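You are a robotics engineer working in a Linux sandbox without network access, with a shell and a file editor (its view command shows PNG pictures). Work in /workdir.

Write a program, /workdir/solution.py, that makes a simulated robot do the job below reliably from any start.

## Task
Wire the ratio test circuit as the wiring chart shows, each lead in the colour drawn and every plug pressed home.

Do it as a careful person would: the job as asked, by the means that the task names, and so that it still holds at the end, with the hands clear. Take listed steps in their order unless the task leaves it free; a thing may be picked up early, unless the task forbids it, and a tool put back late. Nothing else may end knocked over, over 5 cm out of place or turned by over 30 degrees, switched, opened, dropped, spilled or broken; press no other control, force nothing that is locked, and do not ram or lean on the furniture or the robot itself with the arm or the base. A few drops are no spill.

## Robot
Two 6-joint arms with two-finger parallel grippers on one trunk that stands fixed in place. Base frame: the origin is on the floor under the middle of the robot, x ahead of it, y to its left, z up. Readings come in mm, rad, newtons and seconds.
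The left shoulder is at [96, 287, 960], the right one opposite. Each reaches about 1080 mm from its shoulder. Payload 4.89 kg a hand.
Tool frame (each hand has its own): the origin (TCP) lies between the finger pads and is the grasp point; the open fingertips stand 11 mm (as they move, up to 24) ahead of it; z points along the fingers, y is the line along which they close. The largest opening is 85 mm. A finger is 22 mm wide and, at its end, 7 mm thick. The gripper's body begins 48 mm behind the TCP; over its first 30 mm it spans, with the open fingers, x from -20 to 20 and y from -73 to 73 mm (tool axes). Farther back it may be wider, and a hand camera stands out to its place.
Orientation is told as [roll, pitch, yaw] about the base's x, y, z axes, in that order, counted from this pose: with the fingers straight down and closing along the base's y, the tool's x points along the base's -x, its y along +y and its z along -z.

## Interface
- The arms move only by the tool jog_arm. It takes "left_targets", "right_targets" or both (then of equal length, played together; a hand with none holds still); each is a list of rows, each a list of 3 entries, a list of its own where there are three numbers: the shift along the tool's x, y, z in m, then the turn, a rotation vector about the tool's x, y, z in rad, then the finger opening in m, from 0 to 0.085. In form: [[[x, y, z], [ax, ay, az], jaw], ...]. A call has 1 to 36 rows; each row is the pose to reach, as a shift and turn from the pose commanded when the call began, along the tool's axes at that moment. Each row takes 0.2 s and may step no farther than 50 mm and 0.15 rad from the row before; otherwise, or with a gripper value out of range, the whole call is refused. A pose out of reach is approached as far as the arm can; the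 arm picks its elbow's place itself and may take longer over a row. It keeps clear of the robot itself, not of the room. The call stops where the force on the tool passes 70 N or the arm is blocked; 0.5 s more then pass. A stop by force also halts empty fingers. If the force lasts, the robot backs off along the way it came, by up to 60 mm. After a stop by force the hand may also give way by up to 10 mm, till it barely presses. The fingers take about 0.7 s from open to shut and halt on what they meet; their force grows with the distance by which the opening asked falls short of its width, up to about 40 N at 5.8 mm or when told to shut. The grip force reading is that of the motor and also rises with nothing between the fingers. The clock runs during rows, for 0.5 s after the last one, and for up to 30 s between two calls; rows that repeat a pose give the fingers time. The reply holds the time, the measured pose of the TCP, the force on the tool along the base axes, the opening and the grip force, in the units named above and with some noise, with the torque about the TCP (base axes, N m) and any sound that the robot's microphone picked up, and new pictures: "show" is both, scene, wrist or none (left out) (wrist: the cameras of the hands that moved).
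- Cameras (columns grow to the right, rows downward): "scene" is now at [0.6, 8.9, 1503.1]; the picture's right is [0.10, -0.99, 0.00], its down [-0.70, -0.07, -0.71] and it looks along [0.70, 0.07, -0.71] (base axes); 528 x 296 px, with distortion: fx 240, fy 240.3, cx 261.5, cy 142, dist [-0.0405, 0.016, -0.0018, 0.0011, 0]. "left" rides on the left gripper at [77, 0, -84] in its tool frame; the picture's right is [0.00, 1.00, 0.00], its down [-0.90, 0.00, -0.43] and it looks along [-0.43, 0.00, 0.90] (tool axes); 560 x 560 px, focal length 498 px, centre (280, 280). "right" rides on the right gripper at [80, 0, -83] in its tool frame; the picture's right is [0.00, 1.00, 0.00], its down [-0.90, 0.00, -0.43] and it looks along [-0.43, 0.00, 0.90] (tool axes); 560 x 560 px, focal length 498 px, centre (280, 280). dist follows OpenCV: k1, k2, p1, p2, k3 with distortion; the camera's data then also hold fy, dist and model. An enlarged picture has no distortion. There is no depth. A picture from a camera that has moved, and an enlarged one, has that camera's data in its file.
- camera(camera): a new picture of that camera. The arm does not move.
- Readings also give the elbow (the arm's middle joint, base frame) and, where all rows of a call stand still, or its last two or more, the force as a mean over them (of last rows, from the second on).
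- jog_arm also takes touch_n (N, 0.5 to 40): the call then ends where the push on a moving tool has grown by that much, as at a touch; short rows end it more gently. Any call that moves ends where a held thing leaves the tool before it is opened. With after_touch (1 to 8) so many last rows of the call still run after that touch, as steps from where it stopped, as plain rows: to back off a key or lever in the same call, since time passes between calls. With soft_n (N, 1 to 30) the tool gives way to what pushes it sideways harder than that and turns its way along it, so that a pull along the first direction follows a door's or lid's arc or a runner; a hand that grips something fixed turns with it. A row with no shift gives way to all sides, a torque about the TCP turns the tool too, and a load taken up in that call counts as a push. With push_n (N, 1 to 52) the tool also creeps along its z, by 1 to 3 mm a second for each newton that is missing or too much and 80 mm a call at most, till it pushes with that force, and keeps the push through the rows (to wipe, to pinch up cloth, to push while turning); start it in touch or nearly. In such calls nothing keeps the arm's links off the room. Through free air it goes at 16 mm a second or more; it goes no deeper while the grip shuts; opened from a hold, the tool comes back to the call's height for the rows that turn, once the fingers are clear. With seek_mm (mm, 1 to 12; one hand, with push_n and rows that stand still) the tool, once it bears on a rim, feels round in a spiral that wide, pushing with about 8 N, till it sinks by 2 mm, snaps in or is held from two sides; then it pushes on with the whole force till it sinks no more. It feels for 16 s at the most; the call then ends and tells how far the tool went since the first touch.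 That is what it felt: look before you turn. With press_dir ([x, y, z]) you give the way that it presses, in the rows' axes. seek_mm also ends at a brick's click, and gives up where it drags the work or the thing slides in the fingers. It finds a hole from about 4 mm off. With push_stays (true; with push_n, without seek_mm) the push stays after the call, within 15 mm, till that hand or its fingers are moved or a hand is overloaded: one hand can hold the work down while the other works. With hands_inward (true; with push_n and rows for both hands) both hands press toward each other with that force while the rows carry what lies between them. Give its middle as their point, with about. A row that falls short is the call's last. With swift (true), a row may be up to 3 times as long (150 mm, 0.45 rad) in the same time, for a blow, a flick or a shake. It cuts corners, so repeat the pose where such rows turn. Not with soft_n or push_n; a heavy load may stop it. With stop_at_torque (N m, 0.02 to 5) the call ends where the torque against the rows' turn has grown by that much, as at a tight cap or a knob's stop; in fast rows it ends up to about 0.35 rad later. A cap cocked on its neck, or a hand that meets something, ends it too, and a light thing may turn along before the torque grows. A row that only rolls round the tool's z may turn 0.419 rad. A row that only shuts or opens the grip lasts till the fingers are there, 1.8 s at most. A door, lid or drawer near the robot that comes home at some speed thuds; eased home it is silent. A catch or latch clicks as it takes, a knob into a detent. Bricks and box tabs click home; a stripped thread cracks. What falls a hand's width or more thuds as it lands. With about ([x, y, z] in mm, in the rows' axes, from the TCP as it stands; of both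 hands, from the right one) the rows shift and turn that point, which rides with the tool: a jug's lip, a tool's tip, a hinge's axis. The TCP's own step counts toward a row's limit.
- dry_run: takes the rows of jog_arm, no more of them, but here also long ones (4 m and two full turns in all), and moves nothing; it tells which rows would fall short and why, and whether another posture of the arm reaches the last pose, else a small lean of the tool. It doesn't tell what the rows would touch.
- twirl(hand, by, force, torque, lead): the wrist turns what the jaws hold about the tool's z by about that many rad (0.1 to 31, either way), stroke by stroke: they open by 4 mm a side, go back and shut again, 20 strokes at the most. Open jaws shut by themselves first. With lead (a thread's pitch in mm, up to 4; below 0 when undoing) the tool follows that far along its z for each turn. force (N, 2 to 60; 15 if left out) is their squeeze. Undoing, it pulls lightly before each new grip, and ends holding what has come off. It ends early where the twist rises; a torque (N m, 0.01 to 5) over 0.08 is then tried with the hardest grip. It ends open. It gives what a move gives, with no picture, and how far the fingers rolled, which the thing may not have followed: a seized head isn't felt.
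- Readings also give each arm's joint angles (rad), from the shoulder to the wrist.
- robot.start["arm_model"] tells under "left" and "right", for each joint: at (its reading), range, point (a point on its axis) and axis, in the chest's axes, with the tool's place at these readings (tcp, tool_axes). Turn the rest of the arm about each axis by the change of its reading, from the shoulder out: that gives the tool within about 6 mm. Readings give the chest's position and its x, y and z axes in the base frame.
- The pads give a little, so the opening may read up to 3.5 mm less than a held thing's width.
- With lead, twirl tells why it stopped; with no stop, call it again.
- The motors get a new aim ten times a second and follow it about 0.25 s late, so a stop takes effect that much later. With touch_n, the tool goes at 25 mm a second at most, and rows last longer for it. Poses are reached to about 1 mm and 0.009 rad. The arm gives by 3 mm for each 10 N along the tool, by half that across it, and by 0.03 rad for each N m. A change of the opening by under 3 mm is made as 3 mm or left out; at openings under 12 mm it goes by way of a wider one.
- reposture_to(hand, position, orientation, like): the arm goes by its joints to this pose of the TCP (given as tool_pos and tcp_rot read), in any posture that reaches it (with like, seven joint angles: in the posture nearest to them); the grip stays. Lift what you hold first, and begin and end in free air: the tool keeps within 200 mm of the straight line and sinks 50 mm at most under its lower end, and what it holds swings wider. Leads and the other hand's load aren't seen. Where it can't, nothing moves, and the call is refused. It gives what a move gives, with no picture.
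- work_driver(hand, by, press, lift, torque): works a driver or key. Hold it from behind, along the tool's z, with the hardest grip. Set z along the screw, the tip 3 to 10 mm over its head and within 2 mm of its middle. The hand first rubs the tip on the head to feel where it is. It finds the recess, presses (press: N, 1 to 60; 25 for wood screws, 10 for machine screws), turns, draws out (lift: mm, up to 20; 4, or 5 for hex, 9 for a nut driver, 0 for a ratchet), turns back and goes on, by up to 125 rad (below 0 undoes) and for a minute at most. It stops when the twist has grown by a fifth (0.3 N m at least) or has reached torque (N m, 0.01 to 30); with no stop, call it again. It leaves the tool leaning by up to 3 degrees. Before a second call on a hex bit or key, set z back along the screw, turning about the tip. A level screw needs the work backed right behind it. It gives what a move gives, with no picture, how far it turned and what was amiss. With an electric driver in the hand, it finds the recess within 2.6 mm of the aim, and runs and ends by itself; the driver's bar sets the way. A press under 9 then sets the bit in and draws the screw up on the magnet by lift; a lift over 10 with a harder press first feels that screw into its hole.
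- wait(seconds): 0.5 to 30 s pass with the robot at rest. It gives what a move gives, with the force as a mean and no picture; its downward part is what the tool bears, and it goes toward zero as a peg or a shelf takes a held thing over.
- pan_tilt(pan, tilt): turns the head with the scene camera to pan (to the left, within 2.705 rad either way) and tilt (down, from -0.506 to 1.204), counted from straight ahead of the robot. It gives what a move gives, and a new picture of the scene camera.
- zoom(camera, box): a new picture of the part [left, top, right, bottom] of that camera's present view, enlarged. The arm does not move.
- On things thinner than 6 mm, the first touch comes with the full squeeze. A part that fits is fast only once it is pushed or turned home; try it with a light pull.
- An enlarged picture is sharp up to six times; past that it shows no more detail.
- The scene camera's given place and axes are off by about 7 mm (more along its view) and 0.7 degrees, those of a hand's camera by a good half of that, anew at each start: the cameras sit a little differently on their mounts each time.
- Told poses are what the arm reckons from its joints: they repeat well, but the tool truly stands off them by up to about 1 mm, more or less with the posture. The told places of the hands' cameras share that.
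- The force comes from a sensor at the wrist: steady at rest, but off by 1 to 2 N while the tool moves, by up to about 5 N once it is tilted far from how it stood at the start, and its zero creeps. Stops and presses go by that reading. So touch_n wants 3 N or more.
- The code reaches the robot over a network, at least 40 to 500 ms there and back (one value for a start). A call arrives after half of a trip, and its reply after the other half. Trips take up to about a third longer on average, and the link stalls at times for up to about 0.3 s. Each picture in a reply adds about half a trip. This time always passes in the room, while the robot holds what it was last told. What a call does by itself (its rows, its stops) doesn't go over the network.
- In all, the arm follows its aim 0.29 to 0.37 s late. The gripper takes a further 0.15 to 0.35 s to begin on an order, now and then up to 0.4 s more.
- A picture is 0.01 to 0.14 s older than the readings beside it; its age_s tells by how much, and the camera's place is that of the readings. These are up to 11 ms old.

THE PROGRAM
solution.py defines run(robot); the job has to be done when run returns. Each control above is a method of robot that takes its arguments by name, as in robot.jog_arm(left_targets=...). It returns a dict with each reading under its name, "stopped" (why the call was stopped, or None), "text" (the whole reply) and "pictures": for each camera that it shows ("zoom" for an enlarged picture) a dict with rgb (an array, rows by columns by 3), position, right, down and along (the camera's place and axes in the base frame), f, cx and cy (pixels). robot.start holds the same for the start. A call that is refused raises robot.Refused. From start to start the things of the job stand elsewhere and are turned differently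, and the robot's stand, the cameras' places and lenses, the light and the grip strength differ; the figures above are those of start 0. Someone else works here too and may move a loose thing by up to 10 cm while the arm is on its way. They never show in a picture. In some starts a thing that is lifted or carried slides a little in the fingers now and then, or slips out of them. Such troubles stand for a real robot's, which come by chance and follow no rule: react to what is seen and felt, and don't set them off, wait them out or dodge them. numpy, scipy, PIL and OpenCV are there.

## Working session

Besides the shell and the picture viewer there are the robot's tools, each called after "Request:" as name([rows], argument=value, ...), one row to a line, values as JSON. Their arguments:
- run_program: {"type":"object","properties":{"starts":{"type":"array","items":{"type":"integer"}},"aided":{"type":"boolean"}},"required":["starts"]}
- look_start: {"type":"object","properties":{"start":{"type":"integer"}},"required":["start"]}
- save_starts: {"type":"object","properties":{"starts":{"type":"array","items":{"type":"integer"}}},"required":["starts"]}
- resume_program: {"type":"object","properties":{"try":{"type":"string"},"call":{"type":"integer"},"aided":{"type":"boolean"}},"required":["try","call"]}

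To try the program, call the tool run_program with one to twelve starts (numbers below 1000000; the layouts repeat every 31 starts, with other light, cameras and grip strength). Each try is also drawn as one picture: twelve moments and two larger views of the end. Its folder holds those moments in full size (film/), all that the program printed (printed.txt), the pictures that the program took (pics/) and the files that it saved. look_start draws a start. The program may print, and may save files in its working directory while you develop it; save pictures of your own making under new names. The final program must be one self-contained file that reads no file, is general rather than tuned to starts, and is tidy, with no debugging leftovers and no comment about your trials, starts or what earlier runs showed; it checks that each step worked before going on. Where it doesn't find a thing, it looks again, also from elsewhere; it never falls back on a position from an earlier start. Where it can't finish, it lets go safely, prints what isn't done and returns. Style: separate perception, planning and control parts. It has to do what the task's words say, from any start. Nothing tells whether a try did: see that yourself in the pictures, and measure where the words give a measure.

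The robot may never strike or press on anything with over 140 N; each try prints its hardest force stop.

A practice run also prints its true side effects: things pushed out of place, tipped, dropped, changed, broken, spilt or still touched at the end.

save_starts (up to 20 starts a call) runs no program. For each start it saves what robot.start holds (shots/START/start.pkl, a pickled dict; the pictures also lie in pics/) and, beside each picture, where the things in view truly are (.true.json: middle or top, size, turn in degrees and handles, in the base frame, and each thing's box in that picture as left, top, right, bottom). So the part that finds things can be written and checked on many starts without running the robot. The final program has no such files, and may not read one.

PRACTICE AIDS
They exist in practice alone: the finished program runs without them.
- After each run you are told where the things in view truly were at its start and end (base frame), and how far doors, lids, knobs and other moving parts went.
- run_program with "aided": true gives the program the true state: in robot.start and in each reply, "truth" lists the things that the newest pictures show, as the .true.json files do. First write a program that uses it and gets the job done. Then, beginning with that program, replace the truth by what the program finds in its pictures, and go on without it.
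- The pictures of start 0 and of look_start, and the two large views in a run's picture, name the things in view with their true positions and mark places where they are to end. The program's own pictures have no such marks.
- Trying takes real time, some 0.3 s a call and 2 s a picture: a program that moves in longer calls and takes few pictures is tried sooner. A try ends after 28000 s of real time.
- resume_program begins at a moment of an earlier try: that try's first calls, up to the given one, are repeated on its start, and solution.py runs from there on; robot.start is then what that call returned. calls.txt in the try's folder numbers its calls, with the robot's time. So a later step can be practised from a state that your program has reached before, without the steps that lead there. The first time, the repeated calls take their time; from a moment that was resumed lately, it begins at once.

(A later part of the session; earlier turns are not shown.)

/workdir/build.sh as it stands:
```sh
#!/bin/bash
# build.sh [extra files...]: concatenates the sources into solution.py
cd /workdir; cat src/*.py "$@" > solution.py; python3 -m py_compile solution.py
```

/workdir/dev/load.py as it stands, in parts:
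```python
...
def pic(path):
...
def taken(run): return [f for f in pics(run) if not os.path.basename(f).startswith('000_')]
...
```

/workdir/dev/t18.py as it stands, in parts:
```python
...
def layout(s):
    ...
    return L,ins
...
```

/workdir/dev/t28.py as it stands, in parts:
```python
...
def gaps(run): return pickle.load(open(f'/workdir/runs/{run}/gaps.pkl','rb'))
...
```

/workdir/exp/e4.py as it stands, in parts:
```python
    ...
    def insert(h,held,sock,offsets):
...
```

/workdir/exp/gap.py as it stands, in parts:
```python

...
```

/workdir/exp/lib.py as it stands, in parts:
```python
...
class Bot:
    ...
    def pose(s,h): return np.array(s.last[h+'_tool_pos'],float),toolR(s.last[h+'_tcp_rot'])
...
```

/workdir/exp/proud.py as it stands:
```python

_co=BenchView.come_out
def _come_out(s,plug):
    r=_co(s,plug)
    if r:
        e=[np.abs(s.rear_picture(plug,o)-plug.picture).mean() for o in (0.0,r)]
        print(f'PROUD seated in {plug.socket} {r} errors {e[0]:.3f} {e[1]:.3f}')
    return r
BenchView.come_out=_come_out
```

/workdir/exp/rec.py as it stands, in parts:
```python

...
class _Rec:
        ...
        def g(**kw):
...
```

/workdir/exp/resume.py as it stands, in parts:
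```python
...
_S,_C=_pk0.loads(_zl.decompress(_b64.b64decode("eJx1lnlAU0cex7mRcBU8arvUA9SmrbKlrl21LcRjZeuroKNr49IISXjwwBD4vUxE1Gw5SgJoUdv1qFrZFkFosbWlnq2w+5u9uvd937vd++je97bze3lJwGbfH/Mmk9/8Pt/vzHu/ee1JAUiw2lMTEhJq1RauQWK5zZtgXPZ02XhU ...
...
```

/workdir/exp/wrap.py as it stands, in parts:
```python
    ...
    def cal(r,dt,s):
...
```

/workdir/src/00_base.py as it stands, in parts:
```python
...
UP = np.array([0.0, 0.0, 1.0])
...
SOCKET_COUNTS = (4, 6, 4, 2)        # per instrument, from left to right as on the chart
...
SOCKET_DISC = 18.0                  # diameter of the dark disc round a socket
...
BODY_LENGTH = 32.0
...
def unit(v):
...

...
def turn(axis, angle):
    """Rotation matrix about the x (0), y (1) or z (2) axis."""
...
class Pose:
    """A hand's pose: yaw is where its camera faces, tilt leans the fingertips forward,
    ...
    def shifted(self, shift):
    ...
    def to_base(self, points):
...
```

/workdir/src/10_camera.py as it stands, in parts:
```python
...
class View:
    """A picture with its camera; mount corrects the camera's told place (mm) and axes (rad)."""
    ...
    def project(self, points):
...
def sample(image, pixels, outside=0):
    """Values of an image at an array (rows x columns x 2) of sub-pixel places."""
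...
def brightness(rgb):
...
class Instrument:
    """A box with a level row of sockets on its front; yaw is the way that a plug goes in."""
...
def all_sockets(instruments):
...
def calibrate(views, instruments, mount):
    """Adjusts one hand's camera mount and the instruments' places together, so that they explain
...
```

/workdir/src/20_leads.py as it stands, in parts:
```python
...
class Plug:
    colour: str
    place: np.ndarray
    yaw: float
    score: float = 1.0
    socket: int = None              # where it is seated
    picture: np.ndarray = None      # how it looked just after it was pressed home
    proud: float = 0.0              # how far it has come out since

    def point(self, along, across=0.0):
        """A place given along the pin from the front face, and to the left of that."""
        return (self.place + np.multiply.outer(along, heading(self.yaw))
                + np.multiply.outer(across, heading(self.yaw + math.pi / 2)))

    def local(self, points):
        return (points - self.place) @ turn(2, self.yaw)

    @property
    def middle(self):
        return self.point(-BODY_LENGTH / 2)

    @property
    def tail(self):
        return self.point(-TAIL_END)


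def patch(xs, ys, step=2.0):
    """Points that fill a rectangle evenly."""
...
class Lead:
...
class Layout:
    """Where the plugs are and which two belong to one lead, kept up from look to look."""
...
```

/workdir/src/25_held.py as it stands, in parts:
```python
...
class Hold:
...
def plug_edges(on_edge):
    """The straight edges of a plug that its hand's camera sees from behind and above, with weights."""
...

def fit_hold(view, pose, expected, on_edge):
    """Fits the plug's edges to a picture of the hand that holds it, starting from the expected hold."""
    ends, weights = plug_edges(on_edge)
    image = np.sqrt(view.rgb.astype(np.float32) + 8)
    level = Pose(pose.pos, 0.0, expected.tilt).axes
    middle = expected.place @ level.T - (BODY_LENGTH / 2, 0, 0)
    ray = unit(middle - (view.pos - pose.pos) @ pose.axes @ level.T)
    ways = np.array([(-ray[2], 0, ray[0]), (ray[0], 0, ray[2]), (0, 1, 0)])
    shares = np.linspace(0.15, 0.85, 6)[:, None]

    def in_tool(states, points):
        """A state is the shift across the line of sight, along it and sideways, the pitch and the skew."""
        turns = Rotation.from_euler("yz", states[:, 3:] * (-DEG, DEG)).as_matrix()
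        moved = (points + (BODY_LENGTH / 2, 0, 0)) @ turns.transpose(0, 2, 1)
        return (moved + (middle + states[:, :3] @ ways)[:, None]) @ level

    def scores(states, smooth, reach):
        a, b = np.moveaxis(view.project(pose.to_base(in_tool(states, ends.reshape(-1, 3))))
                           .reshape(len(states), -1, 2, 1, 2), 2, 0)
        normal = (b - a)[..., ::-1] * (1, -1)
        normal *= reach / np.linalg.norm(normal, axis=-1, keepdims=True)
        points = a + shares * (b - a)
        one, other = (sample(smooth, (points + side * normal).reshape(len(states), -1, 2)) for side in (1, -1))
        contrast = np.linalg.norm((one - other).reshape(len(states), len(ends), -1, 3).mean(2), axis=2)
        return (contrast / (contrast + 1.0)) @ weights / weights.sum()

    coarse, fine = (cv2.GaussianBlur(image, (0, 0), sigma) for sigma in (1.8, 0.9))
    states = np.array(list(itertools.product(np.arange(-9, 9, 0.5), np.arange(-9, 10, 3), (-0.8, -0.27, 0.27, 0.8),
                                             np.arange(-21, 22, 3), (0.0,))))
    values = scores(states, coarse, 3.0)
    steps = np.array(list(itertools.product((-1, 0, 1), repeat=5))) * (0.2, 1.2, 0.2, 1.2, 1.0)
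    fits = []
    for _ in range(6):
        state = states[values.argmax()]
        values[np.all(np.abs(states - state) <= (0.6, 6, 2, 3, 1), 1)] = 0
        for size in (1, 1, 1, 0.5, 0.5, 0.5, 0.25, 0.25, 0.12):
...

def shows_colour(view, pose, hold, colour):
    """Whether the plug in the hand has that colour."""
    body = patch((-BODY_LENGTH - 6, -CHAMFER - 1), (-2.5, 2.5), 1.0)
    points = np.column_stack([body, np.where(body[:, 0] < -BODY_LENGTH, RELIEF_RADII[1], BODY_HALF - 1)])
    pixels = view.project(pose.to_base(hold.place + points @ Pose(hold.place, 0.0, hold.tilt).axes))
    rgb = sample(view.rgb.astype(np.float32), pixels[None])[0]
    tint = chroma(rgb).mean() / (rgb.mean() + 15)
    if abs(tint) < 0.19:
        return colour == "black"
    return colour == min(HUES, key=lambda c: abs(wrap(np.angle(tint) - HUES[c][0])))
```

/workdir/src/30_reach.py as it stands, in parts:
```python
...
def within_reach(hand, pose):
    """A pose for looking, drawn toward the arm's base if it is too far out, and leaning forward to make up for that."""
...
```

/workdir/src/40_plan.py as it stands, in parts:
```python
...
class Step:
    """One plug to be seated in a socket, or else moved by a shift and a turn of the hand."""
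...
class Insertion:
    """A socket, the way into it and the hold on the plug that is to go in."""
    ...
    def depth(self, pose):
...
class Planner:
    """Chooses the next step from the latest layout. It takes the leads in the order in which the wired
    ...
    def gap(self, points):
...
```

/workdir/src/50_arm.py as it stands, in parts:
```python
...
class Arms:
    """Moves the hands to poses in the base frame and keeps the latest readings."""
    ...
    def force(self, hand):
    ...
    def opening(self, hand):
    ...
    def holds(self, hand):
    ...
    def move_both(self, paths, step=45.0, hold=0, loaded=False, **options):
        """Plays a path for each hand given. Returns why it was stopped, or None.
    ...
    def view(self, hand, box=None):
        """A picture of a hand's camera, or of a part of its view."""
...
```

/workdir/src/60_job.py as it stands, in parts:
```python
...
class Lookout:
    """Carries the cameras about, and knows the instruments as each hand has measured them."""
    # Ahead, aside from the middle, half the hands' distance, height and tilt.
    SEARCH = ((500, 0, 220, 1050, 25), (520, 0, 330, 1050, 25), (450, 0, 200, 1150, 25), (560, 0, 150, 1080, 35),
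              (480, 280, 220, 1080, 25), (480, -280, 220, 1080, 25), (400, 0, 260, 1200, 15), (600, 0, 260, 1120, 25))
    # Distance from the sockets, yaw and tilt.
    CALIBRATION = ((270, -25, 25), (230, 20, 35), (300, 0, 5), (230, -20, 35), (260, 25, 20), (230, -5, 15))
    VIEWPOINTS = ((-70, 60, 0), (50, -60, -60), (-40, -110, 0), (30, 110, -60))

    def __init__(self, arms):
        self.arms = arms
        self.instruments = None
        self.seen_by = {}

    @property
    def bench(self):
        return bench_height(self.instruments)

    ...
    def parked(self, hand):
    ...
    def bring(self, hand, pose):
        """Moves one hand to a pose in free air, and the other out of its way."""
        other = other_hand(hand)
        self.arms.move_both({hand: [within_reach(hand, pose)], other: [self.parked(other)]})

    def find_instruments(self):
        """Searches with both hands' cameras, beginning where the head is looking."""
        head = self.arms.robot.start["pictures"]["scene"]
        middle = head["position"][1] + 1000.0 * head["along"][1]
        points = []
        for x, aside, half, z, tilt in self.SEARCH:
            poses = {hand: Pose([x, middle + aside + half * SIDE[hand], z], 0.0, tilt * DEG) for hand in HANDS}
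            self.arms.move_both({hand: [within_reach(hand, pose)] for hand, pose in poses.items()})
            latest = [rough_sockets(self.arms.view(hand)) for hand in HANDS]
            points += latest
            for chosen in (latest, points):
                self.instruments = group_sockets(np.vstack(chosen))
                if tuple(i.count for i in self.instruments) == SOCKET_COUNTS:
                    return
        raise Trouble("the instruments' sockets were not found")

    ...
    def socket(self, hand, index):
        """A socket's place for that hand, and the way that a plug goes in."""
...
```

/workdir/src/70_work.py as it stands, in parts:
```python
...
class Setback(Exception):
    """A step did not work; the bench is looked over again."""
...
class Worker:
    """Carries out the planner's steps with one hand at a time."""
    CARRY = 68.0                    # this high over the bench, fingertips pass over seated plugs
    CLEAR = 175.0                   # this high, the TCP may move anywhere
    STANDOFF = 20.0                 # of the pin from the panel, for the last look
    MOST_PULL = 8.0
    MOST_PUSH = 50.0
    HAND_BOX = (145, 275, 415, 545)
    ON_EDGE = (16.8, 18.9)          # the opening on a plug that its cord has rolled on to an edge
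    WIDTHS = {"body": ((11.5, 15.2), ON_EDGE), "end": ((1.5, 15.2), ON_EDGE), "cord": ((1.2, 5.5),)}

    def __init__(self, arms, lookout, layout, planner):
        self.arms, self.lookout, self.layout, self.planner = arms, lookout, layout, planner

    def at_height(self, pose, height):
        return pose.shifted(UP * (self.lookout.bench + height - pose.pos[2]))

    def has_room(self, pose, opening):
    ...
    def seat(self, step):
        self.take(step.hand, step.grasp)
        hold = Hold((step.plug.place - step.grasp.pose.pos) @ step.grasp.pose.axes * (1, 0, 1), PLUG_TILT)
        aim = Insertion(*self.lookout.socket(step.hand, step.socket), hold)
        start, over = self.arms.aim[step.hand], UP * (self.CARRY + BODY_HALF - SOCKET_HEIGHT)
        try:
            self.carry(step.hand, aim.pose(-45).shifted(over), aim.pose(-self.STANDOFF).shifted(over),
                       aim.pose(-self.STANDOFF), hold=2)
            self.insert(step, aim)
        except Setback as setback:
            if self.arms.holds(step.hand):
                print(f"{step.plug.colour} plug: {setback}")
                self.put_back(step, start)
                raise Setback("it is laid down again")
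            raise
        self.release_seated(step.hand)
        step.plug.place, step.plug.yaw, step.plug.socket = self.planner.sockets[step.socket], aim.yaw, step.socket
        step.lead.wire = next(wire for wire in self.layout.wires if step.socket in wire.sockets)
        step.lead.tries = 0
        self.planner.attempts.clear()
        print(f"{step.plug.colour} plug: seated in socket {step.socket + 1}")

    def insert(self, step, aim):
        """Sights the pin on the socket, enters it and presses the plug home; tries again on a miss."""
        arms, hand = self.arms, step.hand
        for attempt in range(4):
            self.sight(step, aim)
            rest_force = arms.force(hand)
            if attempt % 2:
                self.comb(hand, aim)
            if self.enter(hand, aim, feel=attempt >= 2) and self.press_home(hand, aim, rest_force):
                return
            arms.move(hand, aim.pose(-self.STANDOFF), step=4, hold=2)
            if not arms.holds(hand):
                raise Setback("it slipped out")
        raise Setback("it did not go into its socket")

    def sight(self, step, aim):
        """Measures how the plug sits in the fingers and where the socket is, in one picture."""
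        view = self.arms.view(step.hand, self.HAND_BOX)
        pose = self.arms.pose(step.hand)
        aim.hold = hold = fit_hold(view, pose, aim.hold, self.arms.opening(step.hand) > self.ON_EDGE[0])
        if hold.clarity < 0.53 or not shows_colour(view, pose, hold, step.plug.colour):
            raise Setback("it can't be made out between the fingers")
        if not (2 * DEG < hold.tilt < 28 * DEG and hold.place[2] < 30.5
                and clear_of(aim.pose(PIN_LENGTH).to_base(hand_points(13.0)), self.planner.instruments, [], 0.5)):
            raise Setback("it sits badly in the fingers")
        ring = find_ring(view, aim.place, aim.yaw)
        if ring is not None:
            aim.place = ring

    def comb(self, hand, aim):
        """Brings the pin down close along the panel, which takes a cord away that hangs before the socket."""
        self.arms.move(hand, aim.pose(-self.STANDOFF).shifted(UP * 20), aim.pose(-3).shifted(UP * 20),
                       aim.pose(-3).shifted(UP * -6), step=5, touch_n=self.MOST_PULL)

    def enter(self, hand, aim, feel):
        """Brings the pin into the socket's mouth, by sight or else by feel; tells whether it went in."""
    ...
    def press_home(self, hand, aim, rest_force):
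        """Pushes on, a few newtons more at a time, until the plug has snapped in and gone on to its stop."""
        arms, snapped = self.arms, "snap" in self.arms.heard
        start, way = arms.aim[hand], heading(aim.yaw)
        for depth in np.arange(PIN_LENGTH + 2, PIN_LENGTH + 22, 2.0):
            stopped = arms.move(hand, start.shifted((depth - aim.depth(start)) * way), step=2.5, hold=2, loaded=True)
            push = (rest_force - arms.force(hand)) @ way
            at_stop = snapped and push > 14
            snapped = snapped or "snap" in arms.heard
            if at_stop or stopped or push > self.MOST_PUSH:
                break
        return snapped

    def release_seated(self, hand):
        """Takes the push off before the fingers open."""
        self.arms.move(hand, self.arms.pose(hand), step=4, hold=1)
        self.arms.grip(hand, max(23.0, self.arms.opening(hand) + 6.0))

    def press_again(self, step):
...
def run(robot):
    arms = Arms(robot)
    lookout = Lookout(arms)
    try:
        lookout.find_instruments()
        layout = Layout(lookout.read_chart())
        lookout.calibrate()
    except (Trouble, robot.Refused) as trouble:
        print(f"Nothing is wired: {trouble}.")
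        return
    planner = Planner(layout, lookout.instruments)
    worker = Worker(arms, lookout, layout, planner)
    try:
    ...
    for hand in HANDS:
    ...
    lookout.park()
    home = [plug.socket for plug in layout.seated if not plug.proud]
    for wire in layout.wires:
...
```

View /workdir/tmp/v.png

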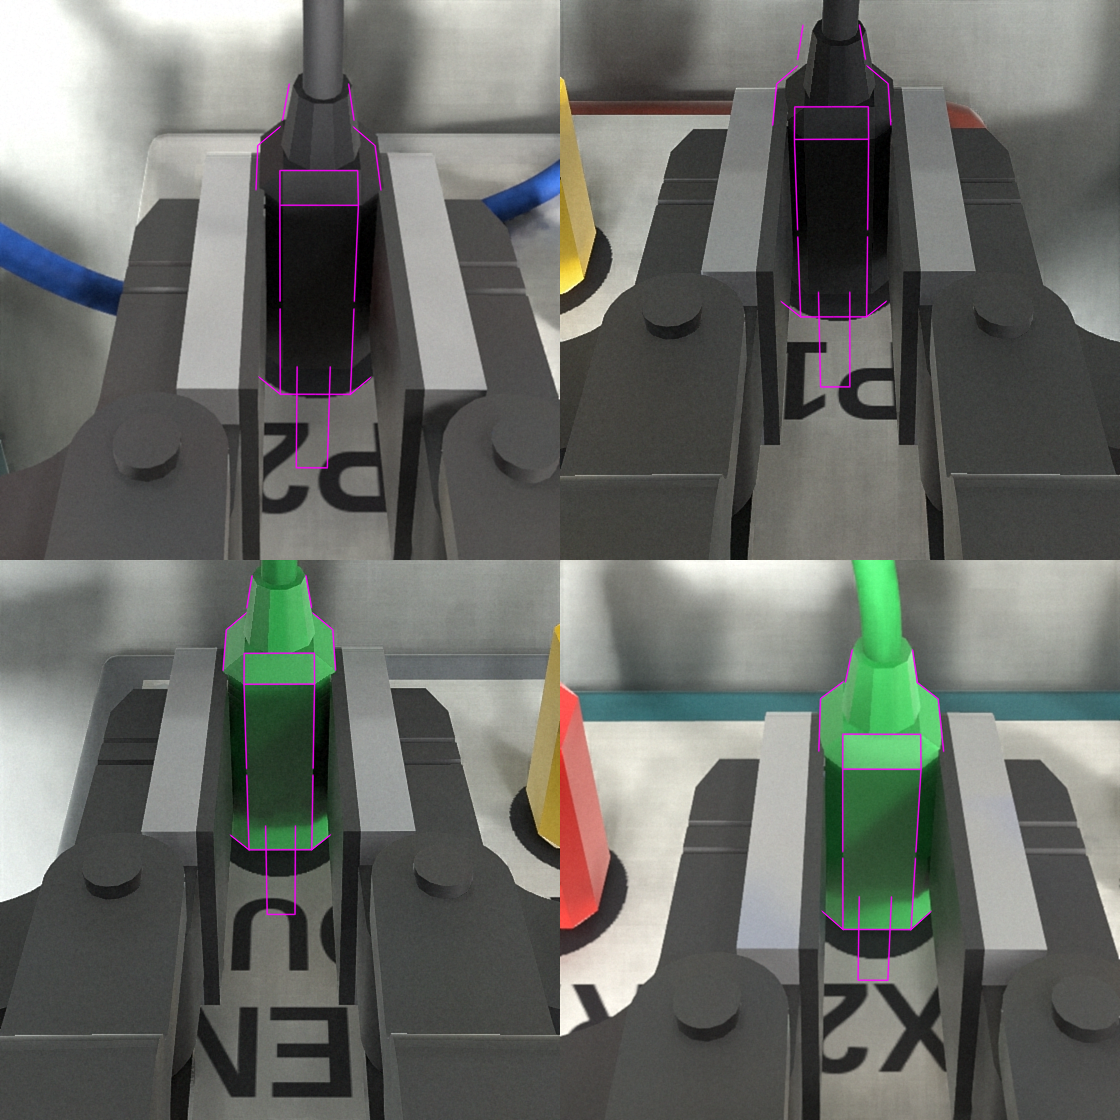

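```bash
cd /workdir; python3 - <<'E'
p='src/25_held.py'; s=open(p).read()
old=s[s.index("def fit_hold("):s.index("    def in_tool(")]
new='''def edge_match(view, image, edges, weights, reach):
    """How plainly (0 to 1) a picture shows each of several sets of edges (sets x edges x 2 x 3)."""
    a, b = np.moveaxis(view.project(edges)[..., None, :], 2, 0)
    normal = (b - a)[..., ::-1] * (1, -1)
    normal *= reach / np.linalg.norm(normal, axis=-1, keepdims=True)
    points = a + np.linspace(0.15, 0.85, 6)[:, None] * (b - a)
    one, other = (sample(image, (points + side * normal).reshape(len(edges), -1, 2)) for side in (1, -1))
    contrast = np.linalg.norm((one - other).reshape(*edges.shape[:2], -1, 3).mean(2), axis=2)
    return (contrast / (contrast + 1.0)) @ weights / weights.sum()


def edge_image(view, blur):
    return cv2.GaussianBlur(np.sqrt(view.rgb.astype(np.float32) + 8), (0, 0), blur)


def fit_hold(view, pose, expected, on_edge):
    """Fits the plug's edges to a picture of the hand that holds it, starting from the expected hold."""
    ends, weights = plug_edges(on_edge)
    level = Pose(pose.pos, 0.0, expected.tilt).axes
    middle = expected.place @ level.T - (BODY_LENGTH / 2, 0, 0)
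    ray = unit(middle - (view.pos - pose.pos) @ pose.axes @ level.T)
    ways = np.array([(-ray[2], 0, ray[0]), (ray[0], 0, ray[2]), (0, 1, 0)])

'''
s=s.replace(old,new)
old=s[s.index("    def scores(states, smooth, reach):"):s.index("    states = np.array(list(itertools.product(np.arange(-9, 9, 0.5)")]
new='''    def scores(states, image, reach):
        edges = pose.to_base(in_tool(states, ends.reshape(-1, 3))).reshape(len(states), *ends.shape)
        return edge_match(view, image, edges, weights, reach)

    coarse, fine = edge_image(view, 1.8), edge_image(view, 0.9)
'''
s=s.replace(old,new)
s=s.replace('''def shows_colour(''','''def face_gap(view, place, yaw, on_edge):
    """How far the face of a plug in a socket stands off the panel. The top of the socket's dark disc,
    which shows beyond the plug, marks the panel."""
    image, axes = edge_image(view, 0.9), turn(2, yaw).T
    t = np.linspace(-0.5, 0.5, 7)
    rim = SOCKET_DISC / 2 * np.column_stack([0 * t, np.sin(t), np.cos(t)])
    shifts = np.insert(patch((-1.5, 1.5), (-2.0, 2.0), 0.1), 0, 0.0, 1)
    inside, outside = (sample(image.mean(2), view.project(place + (shifts[:, None] + size * rim) @ axes)).mean(1)
                       for size in (0.97, 1.03))
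    place = place + UP * shifts[np.argmax(outside - inside), 2]
    ends, weights = plug_edges(on_edge)
    shifts = np.insert(patch((-6.0, 1.5), (-1.6, 1.6), 0.1), 2, 0.0, 1)
    matches = edge_match(view, image, place + (shifts[:, None, None] + ends) @ axes, weights, 1.3)
    return -shifts[matches.argmax(), 0]


def shows_colour(''')
open(p,'w').write(s)
E
cat > exp/pinch.py <<'E'

def run(robot):
    import pickle
    a=Arms(robot); lk=Lookout(a); lk.calibrate(); hand='left'; a.jaw[hand]=0.0
    L=Layout(_W); P=Planner(L,lk.instruments); s=Worker(a,lk,L,P)
    aim=Insertion(*lk.socket(hand,3)); out=[]
    def pk(v,p): return (dict(rgb=v.rgb,f=v.f,cx=v.centre[0],cy=v.centre[1],position=v.pos,right=v.axes[:,0],down=v.axes[:,1],along=v.axes[:,2]),(p.pos,p.yaw,p.tilt,p.roll))
    plug=Plug('black',aim.place,0.0); step=Step(None,plug,hand,None,0,3)
    mv=a.move
    def move(h,*p,**k):
        r=mv(h,*p,**k); print(f'  d {aim.depth(a.pose(h)):.1f} z {a.pose(h).pos[2]:.0f} F {a.force(h).round().tolist()} op {a.opening(h)}',a.heard,r or ''); return r
    a.move=move
    for attempt in range(3):
        s.sight(step,aim); rest=a.force(hand); print('hold',aim.hold.place.round(1))
        if attempt==1: s.comb(hand,aim)
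        s.enter(hand,aim,False); r=s.press_home(hand,aim,rest)
        a.move(hand,a.pose(hand),step=4,hold=1); v=a.view(hand,s.HAND_BOX)
        print('GAP',face_gap(v,aim.place,aim.yaw,False),[t['middle'] for t in robot.camera(camera='scene').get('truth',[]) if 'black test' in str(t)])
        out.append(dict(hand=hand,ok=r,place=aim.place,yaw=aim.yaw,hold=(aim.hold.place,aim.hold.tilt),opening=a.opening(hand),free=pk(v,a.pose(hand))))
        pickle.dump(out,open('gaps.pkl','wb'))
        a.move(hand,aim.pose(-s.STANDOFF),step=4,hold=2)
E
./build.sh exp/resume.py exp/pinch.py; cat > dev/t29.py <<'E'
from t28 import *
for run in sys.argv[1:]:
    print(run,[(round(face_gap(View(g['free'][0]),g['place'],g['yaw'],g['opening']>16.8),1)) for g in gaps(run)].__repr__().replace('np.float64',''))
E
cd dev; python3 t29.py 024_start37; head -c 600 ../shots/*/pics/000_scene.true.json 2>/dev/null | head -20
```

```text
024_start37 [(-0.6), (-0.3), (-0.5), (-0.4)]
==> ../shots/0/pics/000_scene.true.json <==
{"time_s": 0.0, "things": [{"name": "red patch lead", "centre": [781.0, 450.0, 744.0], "corners": [[735.0, 511.0, 743.0], [806.0, 363.0, 746.0], [822.0, 374.0, 746.0], [769.0, 523.0, 742.0]], "top_z": 747.0, "box": [169, 128, 206, 140]}, {"name": "red test plug", "centre": [830.0, 344.0, 746.0], "size": [13.0, 13.0, 50.0], "yaw": -165.0, "tilt": 90, "foot_top_z": [740.0, 753.0]}, {"name": "red test plug", "centre": [819.0, 335.0, 746.0], "size": [13.0, 13.0, 50.0], "yaw": -155.0, "tilt": 90, "foot_top_z": [740.0, 753.0], "box": [205, 127, 217, 132]}, {"name": "black patch lead", "centre": [567
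==> ../shots/1/pics/000_scene.true.json <==
{"time_s": 0.0, "things": [{"name": "red patch lead", "centre": [791.0, 381.0, 744.0], "corners": [[774.0, 456.0, 742.0], [775.0, 300.0, 748.0], [815.0, 288.0, 746.0], [806.0, 453.0, 742.0]], "top_z": 748.0, "box": [171, 124, 212, 133]}, {"name": "red test plug", "centre": [815.0, 257.0, 746.0], "size": [13.0, 13.0, 50.0], "yaw": -179.0, "tilt": 90, "foot_top_z": [740.0, 753.0], "box": [212, 124, 225, 127]}, {"name": "red test plug", "centre": [782.0, 269.0, 747.0], "size": [13.0, 13.0, 50.0], "yaw": -168.0, "tilt": 88, "foot_top_z": [739.0, 754.0], "box": [208, 129, 221, 132]}, {"name": "blac
==> ../shots/10/pics/000_scene.true.json <==
{"time_s": 0.0, "things": [{"name": "red patch lead", "centre": [811.0, 466.0, 743.0], "corners": [[780.0, 380.0, 746.0], [824.0, 376.0, 746.0], [836.0, 533.0, 742.0], [801.0, 542.0, 742.0]], "top_z": 747.0, "box": [202, 125, 230, 136]}, {"name": "red test plug", "centre": [821.0, 345.0, 746.0], "size": [13.0, 13.0, 50.0], "yaw": 174.0, "tilt": 90, "foot_top_z": [740.0, 753.0]}, {"name": "red test plug", "centre": [777.0, 349.0, 746.0], "size": [13.0, 13.0, 50.0], "yaw": 174.0, "tilt": 90, "foot_top_z": [740.0, 753.0]}, {"name": "black patch lead", "centre": [621.0, 320.0, 743.0], "corners": [
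==> ../shots/11/pics/000_scene.true.json <==
{"time_s": 0.0, "things": [{"name": "red patch lead", "centre": [747.0, 372.0, 744.0], "corners": [[689.0, 423.0, 742.0], [780.0, 287.0, 747.0], [816.0, 313.0, 747.0], [722.0, 440.0, 742.0]], "top_z": 748.0, "box": [187, 129, 221, 147]}, {"name": "red test plug", "centre": [834.0, 287.0, 747.0], "size": [13.0, 13.0, 50.0], "yaw": -146.0, "tilt": 89, "foot_top_z": [740.0, 754.0], "box": [218, 125, 228, 130]}, {"name": "red test plug", "centre": [798.0, 261.0, 747.0], "size": [13.0, 13.0, 50.0], "yaw": -145.0, "tilt": 89, "foot_top_z": [740.0, 753.0], "box": [221, 131, 231, 135]}, {"name": "blac
==> ../shots/2/pics/000_scene.true.json <==
{"time_s": 0.0, "things": [{"name": "red patch lead", "centre": [820.0, 267.0, 743.0], "corners": [[794.0, 179.0, 746.0], [838.0, 177.0, 746.0], [843.0, 335.0, 742.0], [807.0, 342.0, 742.0]], "top_z": 747.0, "box": [170, 143, 204, 152]}, {"name": "red test plug", "centre": [837.0, 146.0, 746.0], "size": [13.0, 13.0, 50.0], "yaw": 177.0, "tilt": 90, "foot_top_z": [740.0, 753.0]}, {"name": "red test plug", "centre": [793.0, 148.0, 746.0], "size": [13.0, 13.0, 50.0], "yaw": 177.0, "tilt": 90, "foot_top_z": [740.0, 753.0], "box": [203, 148, 215, 151]}, {"name": "black patch lead", "centre": [656.0
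==> ../shots/3/pics/000_scene.true.json <==
{"time_s": 0.0, "things": [{"name": "red patch lead", "centre": [830.0, 347.0, 743.0], "corners": [[792.0, 267.0, 746.0], [834.0, 254.0, 746.0], [859.0, 413.0, 742.0], [828.0, 426.0, 742.0]], "top_z": 747.0, "box": [192, 107, 228, 119]}, {"name": "red test plug", "centre": [824.0, 224.0, 746.0], "size": [13.0, 13.0, 50.0], "yaw": 162.0, "tilt": 90, "foot_top_z": [740.0, 753.0], "box": [228, 112, 240, 117]}, {"name": "red test plug", "centre": [782.0, 237.0, 746.0], "size": [13.0, 13.0, 50.0], "yaw": 162.0, "tilt": 90, "foot_top_z": [740.0, 753.0], "box": [223, 118, 235, 123]}, {"name": "black 
==> ../shots/4/pics/000_scene.true.json <==
{"time_s": 0.0, "things": [{"name": "red patch lead", "centre": [825.0, 419.0, 743.0], "corners": [[786.0, 336.0, 746.0], [830.0, 328.0, 746.0], [857.0, 483.0, 742.0], [823.0, 496.0, 742.0]], "top_z": 747.0, "box": [160, 127, 194, 137]}, {"name": "red test plug", "centre": [824.0, 297.0, 746.0], "size": [13.0, 13.0, 50.0], "yaw": 169.0, "tilt": 90, "foot_top_z": [740.0, 753.0], "box": [194, 129, 205, 132]}, {"name": "red test plug", "centre": [780.0, 306.0, 746.0], "size": [13.0, 13.0, 50.0], "yaw": 169.0, "tilt": 90, "foot_top_z": [740.0, 753.0], "box": [190, 135, 201, 138]}, {"name": "black 
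==> ../shots/5/pics/000_scene.true.json <==
{"time_s": 0.0, "things": [{"name": "red patch lead", "centre": [811.0, 446.0, 743.0], "corners": [[784.0, 360.0, 746.0], [828.0, 357.0, 746.0], [835.0, 514.0, 742.0], [799.0, 522.0, 742.0]], "top_z": 747.0, "box": [190, 134, 220, 143]}, {"name": "red test plug", "centre": [826.0, 326.0, 746.0], "size": [13.0, 13.0, 50.0], "yaw": 176.0, "tilt": 90, "foot_top_z": [740.0, 753.0]}, {"name": "red test plug", "centre": [782.0, 329.0, 746.0], "size": [13.0, 13.0, 50.0], "yaw": 176.0, "tilt": 90, "foot_top_z": [740.0, 753.0]}, {"name": "black patch lead", "centre": [625.0, 308.0, 743.0], "corners": [
==> ../shots/6/pics/000_scene.true.json <==
{"time_s": 0.0, "things": [{"name": "red patch lead", "centre": [811.0, 338.0, 743.0], "corners": [[782.0, 252.0, 746.0], [825.0, 249.0, 746.0], [836.0, 406.0, 742.0], [800.0, 415.0, 742.0]], "top_z": 747.0, "box": [179, 137, 209, 144]}, {"name": "red test plug", "centre": [823.0, 218.0, 746.0], "size": [13.0, 13.0, 50.0], "yaw": 175.0, "tilt": 90, "foot_top_z": [740.0, 753.0]}, {"name": "red test plug", "centre": [779.0, 222.0, 746.0], "size": [13.0, 13.0, 50.0], "yaw": 175.0, "tilt": 90, "foot_top_z": [740.0, 753.0]}, {"name": "black patch lead", "centre": [630.0, 213.0, 743.0], "corners": [
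==> ../shots/7/pics/000_scene.true.json <==
{"time_s": 0.0, "things": [{"name": "red patch lead", "centre": [809.0, 380.0, 743.0], "corners": [[785.0, 292.0, 746.0], [829.0, 291.0, 746.0], [831.0, 449.0, 742.0], [794.0, 456.0, 742.0]], "top_z": 747.0, "box": [169, 132, 208, 140]}, {"name": "red test plug", "centre": [828.0, 260.0, 746.0], "size": [13.0, 13.0, 50.0], "yaw": 178.0, "tilt": 90, "foot_top_z": [740.0, 753.0], "box": [208, 132, 220, 135]}, {"name": "red test plug", "centre": [784.0, 261.0, 746.0], "size": [13.0, 13.0, 50.0], "yaw": 178.0, "tilt": 90, "foot_top_z": [740.0, 753.0], "box": [205, 138, 218, 142]}, {"name": "black 
```

```bash
cd /workdir; sed -i "s/t\['middle'\]/t['centre']/; s/camera='scene').get/camera='left').get/" exp/pinch.py; ./build.sh exp/resume.py exp/pinch.py
```

```text
(no output)
```

Request:
resume_program(try="023_start37", call=323, aided=true)

```text
start 37: the program crashed; ended at 774 s after 17 calls; force stops 0; side effects: loop black0 b is still touched; picture: runs/025_start37/film.png
truly, at the start (base frame, mm): red patch lead middle [811.0, 338.0, 743.0]; red test plug middle [823.0, 218.0, 746.0], turned 175.0 degrees; red test plug middle [779.0, 222.0, 746.0], turned 175.0 degrees; black patch lead middle [630.0, 213.0, 743.0]; black test plug middle [663.0, 45.0, 746.0], turned -176.0 degrees; black test plug middle [619.0, 42.0, 746.0], turned -176.0 degrees; red patch lead middle [670.0, -247.0, 743.0]; red test plug middle [643.0, -129.0, 746.0], turned 2.0 degrees; red test plug middle [687.0, -127.0, 746.0], turned 2.0 degrees; blue patch lead middle [779.0, 147.0, 743.0]; blue test plug middle [818.0, 57.0, 746.0], turned -144.0 degrees; blue test plug middle [783.0, 31.0, 746.0], turned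 -144.0 degrees; blue patch lead middle [693.0, 364.0, 743.0]; blue test plug middle [726.0, 248.0, 746.0], turned -175.0 degrees; blue test plug middle [682.0, 244.0, 746.0], turned -175.0 degrees; yellow patch lead middle [744.0, -245.0, 743.0]
truly, at the end (base frame, mm): red patch lead middle [777.0, 315.0, 758.0]; black patch lead middle [636.0, 245.0, 749.0]; black test plug middle [664.0, 48.0, 746.0], turned -170.0 degrees; black test plug middle [815.0, 300.0, 781.0], turned -90.0 degrees; red patch lead middle [754.0, -100.0, 763.0]; blue patch lead middle [793.0, 254.0, 772.0]; blue test plug middle [858.0, 340.0, 780.0], turned -90.0 degrees; blue patch lead middle [822.0, 301.0, 769.0]; yellow patch lead middle [756.0, -226.0, 761.0]; yellow test plug middle [858.0, -290.0, 780.0], turned -90.0 degrees; yellow patch lead middle [778.0, -25.0, 773.0]; green patch lead middle [643.0, -198.0, 745.0]; green test plug middle [611.0, -44.0, 746.0], turned -7.0 degrees; green test plug middle [660.0, -27.0, 746.0], turned 23.0 degrees; wiring chart middle [1126.0, 47.0, 919.0], turned -98.0 degrees
hold [-18.9   0.3  23.5]
  d -2.9 z 800 F [-0.0, 0.0, 0.0] op 12.8  
  d 4.6 z 800 F [-3.0, 0.0, 0.0] op 12.8  
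  d 14.2 z 800 F [-21.0, 2.0, 4.0] op 12.8  
  d 15.2 z 801 F [-24.0, 3.0, 4.0] op 12.8  
  d 16.0 z 801 F [-28.0, 3.0, 6.0] op 12.8  
  d 16.7 z 800 F [-33.0, 3.0, 8.0] op 12.8  
  d 18.3 z 800 F [-35.0, 3.0, 7.0] op 12.8  
  d 19.7 z 800 F [-35.0, 4.0, 6.0] op 12.8  
  d 21.7 z 799 F [-36.0, 4.0, 5.0] op 12.8  
  d 23.2 z 799 F [-38.0, 3.0, 5.0] op 13.2 heard: snap 
  d 23.6 z 799 F [-42.0, 3.0, 6.0] op 13.2  
  d 23.4 z 799 F [-5.0, 1.0, 1.0] op 13.2  
GAP 1.7999999999999998 [[664.0, 48.0, 746.0], [856.0, 300.0, 780.0]]
  d -18.7 z 800 F [-0.0, 1.0, -0.0] op 12.8 heard: pop 
Traceback (most recent call last):
  File "solution.py", line 2112, in run
    s.sight(step,aim); rest=a.force(hand); print('hold',aim.hold.place.round(1))
    ~~~~~~~^^^^^^^^^^
  File "solution.py", line 1988, in sight
    raise Setback("it sits badly in the fingers")
<run_path>.Setback: it sits badly in the fingers
```

```bash
cd /workdir; python3 - <<'E'
p='exp/pinch.py'; s=open(p).read()
s=s.replace("        if attempt==1: s.comb(hand,aim)\n","""        if attempt==0: s.comb(hand,aim)
        if attempt==1:
            print('room',[s.has_room(aim.pose(-3).shifted(UP*-d),13.0) for d in (6,12,18,24)])
            for k in range(2):
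                a.move(hand,aim.pose(-20).shifted(UP*20),aim.pose(-3).shifted(UP*20),aim.pose(-3).shifted(UP*-24),step=5,touch_n=8); a.view(hand)
                if k==0: a.move(hand,aim.pose(-60).shifted(UP*-24),aim.pose(-60).shifted(UP*20),step=5,touch_n=8); a.view(hand)
""").replace("range(3)","range(2)").replace("    aim=Insertion(","    L.leads=[Lead(c,[Plug(c,pl,yaw,sc,so) for pl,yaw,sc,so in ps]) for c,ps,w in _S['leads']]\n    aim=Insertion(")
s+="    a.move(hand,aim.pose(-60).shifted(UP*20),step=5); a.view(hand)\n"
open(p,'w').write(s)
E
./build.sh exp/resume.py exp/pinch.py; sed -n 1,60p src/35_grasp.py
```

```text
# ======================================================================================
# Planning: how to take hold of a plug or a cord
# ======================================================================================

PLUG_TILT = 10 * DEG                # leaning back this far, the hand's body stays off the panel
INSTRUMENT_HEIGHT = 120.0           # at the panels, at most
LOW_TIPS, HIGH_TIPS = 1.3, 4.4      # fingertips over the bench; high ones clear a cord that lies flat


def finger_length(opening):
    """How far the fingertips stand ahead of the TCP."""
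    return float(np.interp(opening, (0, 13, 26, 50, 85), (24.3, 24.2, 23.75, 21.0, 11.0)))


@functools.lru_cache(maxsize=None)
def hand_points(opening):
    """Points on the outside of the hand at a small opening, in the tool frame."""
    inner, tip = opening / 2, finger_length(opening)
    blocks = (((-11, 11), (inner, inner + 7), (tip - 6, tip), 4),       # fingertip
              ((-10, 10), (inner + 7, inner + 13), (0, tip - 8), 5),    # finger
              ((-19, 19), (inner, inner + 27), (-14, -3), 9),           # its joint
              ((-19, 19), (inner + 27, 53), (-36, -30), 9),             # link
              ((-19, 19), (0, 66), (-62, -52), 12),                     # knuckle
              ((-38, 38), (0, 25), (-130, -78), 25),                    # wrist
              ((-55, 0), (0, 25), (-123, -85), 25),
              ((50, 100), (0, 20), (-115, -75), 20))                    # camera
    points = np.vstack([np.column_stack([flat, np.full(len(flat), z)])
                        for xs, ys, zs, step in blocks for flat in [patch(xs, ys, step)] for z in zs])
    return np.vstack([points, points * (1, -1, 1)])


def clear_of(points, instruments, plugs, margin=3.0):
    """Whether a hand with these points can come down from above past the instruments and plugs."""
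    low = points[points[:, 2] < bench_height(instruments) + INSTRUMENT_HEIGHT]
    if len(low) and panel_gap(instruments, low).min() < margin:
        return False
    for plug in plugs:
        if np.linalg.norm((plug.middle - points.mean(0))[:2]) > 140:
            continue
        x, y, z = plug.local(low).T
        half = np.where((x < 0) & (x > -BODY_LENGTH), BODY_HALF, np.where(x > 0, 2.0, 4.0))
        room = 0.5 if plug.socket is None else margin
        if np.any((x < PIN_LENGTH + room) & (x > -TAIL_END - room) & (np.abs(y) < half + room) & (z < half + room)):
            return False
    return True


def pose_over(place, yaw, tilt, roll, opening, tips):
    """The pose whose tool axis runs through a place, with the hand's lowest point at the height tips."""
    pose = Pose(place, yaw, tilt, roll)
    axis = pose.axes[:, 2]
    return pose.shifted(axis * (tips - pose.to_base(hand_points(opening))[:, 2].min()) / axis[2])


@dataclass
class Grasp:
    pose: Pose
    opening: float
    cost: float
    part: str                       # "body", "end" (the pin or the strain relief), "cord", or "rake" (no hold)
```

Request:
resume_program(try="023_start37", call=323, aided=true)

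```text
start 37: the program ran to its end; ended at 801 s after 29 calls; force stops 0; side effects: loop black0 b is still touched; picture: runs/026_start37/film.png
truly, at the start (base frame, mm): red patch lead middle [811.0, 338.0, 743.0]; red test plug middle [823.0, 218.0, 746.0], turned 175.0 degrees; red test plug middle [779.0, 222.0, 746.0], turned 175.0 degrees; black patch lead middle [630.0, 213.0, 743.0]; black test plug middle [663.0, 45.0, 746.0], turned -176.0 degrees; black test plug middle [619.0, 42.0, 746.0], turned -176.0 degrees; red patch lead middle [670.0, -247.0, 743.0]; red test plug middle [643.0, -129.0, 746.0], turned 2.0 degrees; red test plug middle [687.0, -127.0, 746.0], turned 2.0 degrees; blue patch lead middle [779.0, 147.0, 743.0]; blue test plug middle [818.0, 57.0, 746.0], turned -144.0 degrees; blue test plug middle [783.0, 31.0, 746.0], turned -144.0 degrees; blue patch lead middle [693.0, 364.0, 743.0]; blue test plug middle [726.0, 248.0, 746.0], turned -175.0 degrees; blue test plug middle [682.0, 244.0, 746.0], turned -175.0 degrees; yellow patch lead middle [744.0, -245.0, 743.0]
truly, at the end (base frame, mm): red patch lead middle [772.0, 315.0, 760.0]; red test plug middle [858.0, 210.0, 780.0], turned -90.0 degrees; black patch lead middle [613.0, 237.0, 751.0]; black test plug middle [664.0, 48.0, 746.0], turned -169.0 degrees; black test plug middle [780.0, 300.0, 799.0], turned -90.0 degrees; red patch lead middle [754.0, -100.0, 763.0]; blue patch lead middle [784.0, 254.0, 771.0]; blue test plug middle [858.0, 340.0, 780.0], turned -90.0 degrees; blue patch lead middle [820.0, 303.0, 766.0]; blue test plug middle [858.0, 380.0, 780.0], turned -90.0 degrees; yellow patch lead middle [756.0, -226.0, 761.0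]; yellow test plug middle [858.0, -290.0, 780.0], turned -90.0 degrees; yellow patch lead middle [778.0, -25.0, 773.0]; green patch lead middle [643.0, -198.0, 745.0]; green test plug middle [611.0, -44.0, 746.0], turned -7.0 degrees; green test plug middle [660.0, -27.0, 746.0], turned 23.0 degrees
hold [-18.8   0.3  23.4]
  d -2.6 z 794 F [-1.0, 0.0, 0.0] op 12.8  
  d -2.7 z 800 F [-0.0, 1.0, 0.0] op 12.8  
  d 4.2 z 800 F [-4.0, 0.0, 1.0] op 12.8  
  d 13.9 z 800 F [-20.0, 3.0, 4.0] op 12.8  
  d 17.2 z 800 F [-17.0, 2.0, 3.0] op 12.8 heard: snap 
  d 17.9 z 800 F [-22.0, 1.0, 6.0] op 12.8  
  d 17.9 z 800 F [-1.0, 1.0, -0.0] op 12.8  
GAP -0.40000000000000036 [[858.0, 300.0, 780.0]]
  d -19.6 z 800 F [0.0, 0.0, 0.0] op 12.8 heard: pop 
hold [-18.8   0.4  23.2]
room [True, True, False, False]
  d -2.6 z 776 F [-1.0, 1.0, 1.0] op 12.8  
  d -60.1 z 820 F [-1.0, 1.0, 0.0] op 12.8  
  d -2.9 z 776 F [-0.0, 1.0, 1.0] op 12.8  
  d -3.1 z 800 F [-1.0, 1.0, 0.0] op 12.8  
  d 4.2 z 800 F [-3.0, 0.0, 0.0] op 12.8  
  d 13.8 z 800 F [-20.0, 1.0, 4.0] op 12.8  
  d 16.7 z 800 F [-17.0, 0.0, 2.0] op 12.8 heard: snap 
  d 17.8 z 800 F [-21.0, -0.0, 3.0] op 12.8  
  d 17.8 z 800 F [-1.0, 0.0, -0.0] op 12.8  
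GAP -0.40000000000000036 [[858.0, 300.0, 780.0]]
  d -19.8 z 800 F [-0.0, 0.0, 0.0] op 12.8 heard: pop 
  d -60.1 z 820 F [-0.0, 1.0, -0.0] op 12.8
```

```bash
cd /workdir/dev; for s in 34 35 38 40 41; do python3 mkresume2.py 023_start$s 0 >/dev/null; done; python3 mkresume2.py 023_start37 12; cat > t30.py <<'E'
from load import *
for run in ['020_start27','020_start28','020_start30']+[f'023_start{s}' for s in (34,35,37,38,40,41)]:
    C=pickle.load(open(f'/workdir/runs/{run}/cal.pkl','rb'))
    for h,ks in (('left',range(0,8)),('right',range(8,16))):
        so=all_sockets([Instrument(*i) for i in C['seen'][h]]); ref=None; out=[]; p0=None
        for f in taken(run):
            if h not in f: continue
            d=pic(f)
            if d['position'][2]<1290: continue
            if p0 is None: p0=np.array(d['position'])
            if np.linalg.norm(p0-d['position'])>15: continue
            v=View(d,C['mount'][h]); g=np.sqrt(brightness(v.rgb)+8)
            y,z=np.meshgrid(np.arange(-14,14.1,1.0),np.arange(11,34,1.0))
            def lab(k,dv):
                im=sample(g,v.project(so[k]+np.dstack([0*y,y,z]))+(0,dv)); return im/im.mean()
            if ref is None: ref={k:lab(k,0) for k in ks}
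            D=np.arange(-4,4.01,0.25)
            out.append([D[np.argmin([np.abs(lab(k,dv)-ref[k]).mean() for dv in D])] for k in ks])
        out=np.array(out); m=np.median(out,1)
        print(run,h,'range px',m.min(),m.max(),'sd',m.std().round(2),'scatter',np.abs(out-m[:,None]).max())
E
python3 t30.py
```

```text
020_start27 left range px -0.375 0.0 sd 0.14 scatter 0.25
020_start27 right range px -0.5 0.0 sd 0.14 scatter 0.5
020_start28 left range px -1.125 2.0 sd 0.59 scatter 1.0
020_start28 right range px -0.25 0.5 sd 0.19 scatter 0.5
020_start30 left range px -0.5 0.0 sd 0.15 scatter 0.25
020_start30 right range px -0.25 0.25 sd 0.12 scatter 0.375
023_start34 left range px -0.5 0.0 sd 0.17 scatter 0.25
023_start34 right range px -0.125 0.25 sd 0.11 scatter 0.375
023_start35 left range px -0.375 0.125 sd 0.14 scatter 0.375
023_start35 right range px -0.25 0.25 sd 0.14 scatter 0.375
023_start37 left range px -0.5 0.0 sd 0.17 scatter 0.375
023_start37 right range px 0.0 0.5 sd 0.13 scatter 0.5
023_start38 left range px -1.0 0.75 sd 0.38 scatter 1.0
023_start38 right range px 0.0 0.75 sd 0.18 scatter 0.25
023_start40 left range px 0.0 0.5 sd 0.19 scatter 0.25
023_start40 right range px -0.375 0.25 sd 0.14 scatter 0.375
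023_start41 left range px -0.25 0.25 sd 0.14 scatter 0.25
023_start41 right range px 0.0 0.5 sd 0.14 scatter 0.25
```

```bash
cd /workdir; python3 - <<'E'
def sub(p,old,new):
    s=open(p).read(); assert s.count(old)==1,(p,old,s.count(old)); open(p,'w').write(s.replace(old,new))
J='src/60_job.py'
sub(J,'''    VIEWPOINTS = ((-70, 60, 0), (50, -60, -60), (-40, -110, 0), (30, 110, -60))
''','''    VIEWPOINTS = ((-70, 60, 0), (50, -60, -60), (-40, -110, 0), (30, 110, -60))
    SETTLE = 2                      # rows at rest before a picture
''')
sub(J,"other: [self.parked(other)]})","other: [self.parked(other)]}, hold=self.SETTLE)")
sub(J,'''        self.arms.move_both({hand: [within_reach(hand, pose)] for hand, pose in poses.items()})
        return [self.bench_view''','''        self.arms.move_both({hand: [within_reach(hand, pose)] for hand, pose in poses.items()}, hold=self.SETTLE)
        return [self.bench_view''')
sub('src/20_leads.py','''    picture: np.ndarray = None      # how it looked''','''    flush: bool = True              # whether its face got all the way to the panel
    picture: np.ndarray = None      # how it looked''')
W='src/70_work.py'
sub(W,'''    MOST_PUSH = 50.0
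''','''    MOST_PUSH = 50.0
    MOST_GAP = 0.7                  # between a plug that is home and its panel
    MOST_JAMS = 4                   # at one socket, before a plug that has snapped in is left as it is
''')
sub(W,'''        self.arms, self.lookout, self.layout, self.planner = arms, lookout, layout, planner
''','''        self.arms, self.lookout, self.layout, self.planner = arms, lookout, layout, planner
        self.jams = [0] * sum(SOCKET_COUNTS)        # how often a pin went into each socket but not home
''')
sub(W,'''            self.insert(step, aim)
''','''            step.plug.flush = self.insert(step, aim)
''')
s=open(W).read()
sub(W,s[s.index("    def insert(self"):s.index("    def sight(self")],'''    def insert(self, step, aim):
        """Sights the pin on the socket, enters it and presses the plug home. On a miss, or with a cord caught
        between plug and panel, it draws back and tries again. Tells whether the plug ended flush."""
        arms, hand = self.arms, step.hand
        for attempt in range(4):
            self.sight(step, aim)
            rest_force, snapped, jams = arms.force(hand), False, self.jams[step.socket]
            if attempt % 2 or jams:
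                self.comb(hand, aim, 12.0 if jams > 1 else 6.0)
            if self.enter(hand, aim, feel=attempt >= 2):
                snapped = self.press_home(hand, aim, rest_force)
                if snapped and self.is_flush(hand, aim):
                    return True
                self.jams[step.socket] += 1
                if snapped and self.jams[step.socket] >= self.MOST_JAMS:
                    return False
            arms.move(hand, aim.pose(-self.STANDOFF), step=4, hold=2)
            if not arms.holds(hand):
                if snapped and "pop" not in arms.heard:
                    return False
                raise Setback("it slipped out")
        raise Setback("it did not go into its socket")

    def on_edge(self, hand):
        return self.arms.opening(hand) > self.ON_EDGE[0]

    def is_flush(self, hand, aim):
        return face_gap(self.arms.view(hand, self.HAND_BOX), aim.place, aim.yaw, self.on_edge(hand)) < self.MOST_GAP

''')
sub(W,"fit_hold(view, pose, aim.hold, self.arms.opening(step.hand) > self.ON_EDGE[0])","fit_hold(view, pose, aim.hold, self.on_edge(step.hand))")
sub(W,"def comb(self, hand, aim):","def comb(self, hand, aim, below):")
sub(W,"aim.pose(-3).shifted(UP * -6), step=5","aim.pose(-3).shifted(UP * -below), step=5")
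sub(W,'''        """Pushes on, a few newtons more at a time, until the plug has snapped in and gone on to its stop."""
''','''        """Pushes on, a few newtons more at a time, until the plug has snapped in and gone on to its stop,
        and takes the push off again."""
''')
sub(W,'''                break
        return snapped

    def release_seated(self, hand):
        """Takes the push off before the fingers open."""
        self.arms.move(hand, self.arms.pose(hand), step=4, hold=1)
''','''                break
        arms.move(hand, arms.pose(hand), step=4, hold=1)
        return snapped

    def release_seated(self, hand):
''')
sub(W,"for plug in layout.seated if not plug.proud]","for plug in layout.seated if plug.flush and not plug.proud]")
open('exp/gap.py','w').write('''
_fg=face_gap
_gaps=[]
def face_gap(v,place,yaw,oe):
    r=_fg(v,place,yaw,oe)
    _gaps.append(dict(gap=r,place=place,yaw=yaw,opening=17 if oe else 13,free=(dict(rgb=v.rgb,f=v.f,cx=v.centre[0],cy=v.centre[1],position=v.pos,right=v.axes[:,0],down=v.axes[:,1],along=v.axes[:,2]),None)))
    import pickle; pickle.dump(_gaps,open('gaps.pkl','wb'))
    print(f'GAP {r:.1f}'+(' seated in' if r<0.3 else ''))
    return r
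''')
E
./build.sh exp/rec.py exp/proud.py exp/gap.py exp/wrap.py; awk 'length>120' src/*.py; grep -h "heard\|left the tool\|slipped" runs/020_start*/log.txt | head -3
```

```text
(no output)
```

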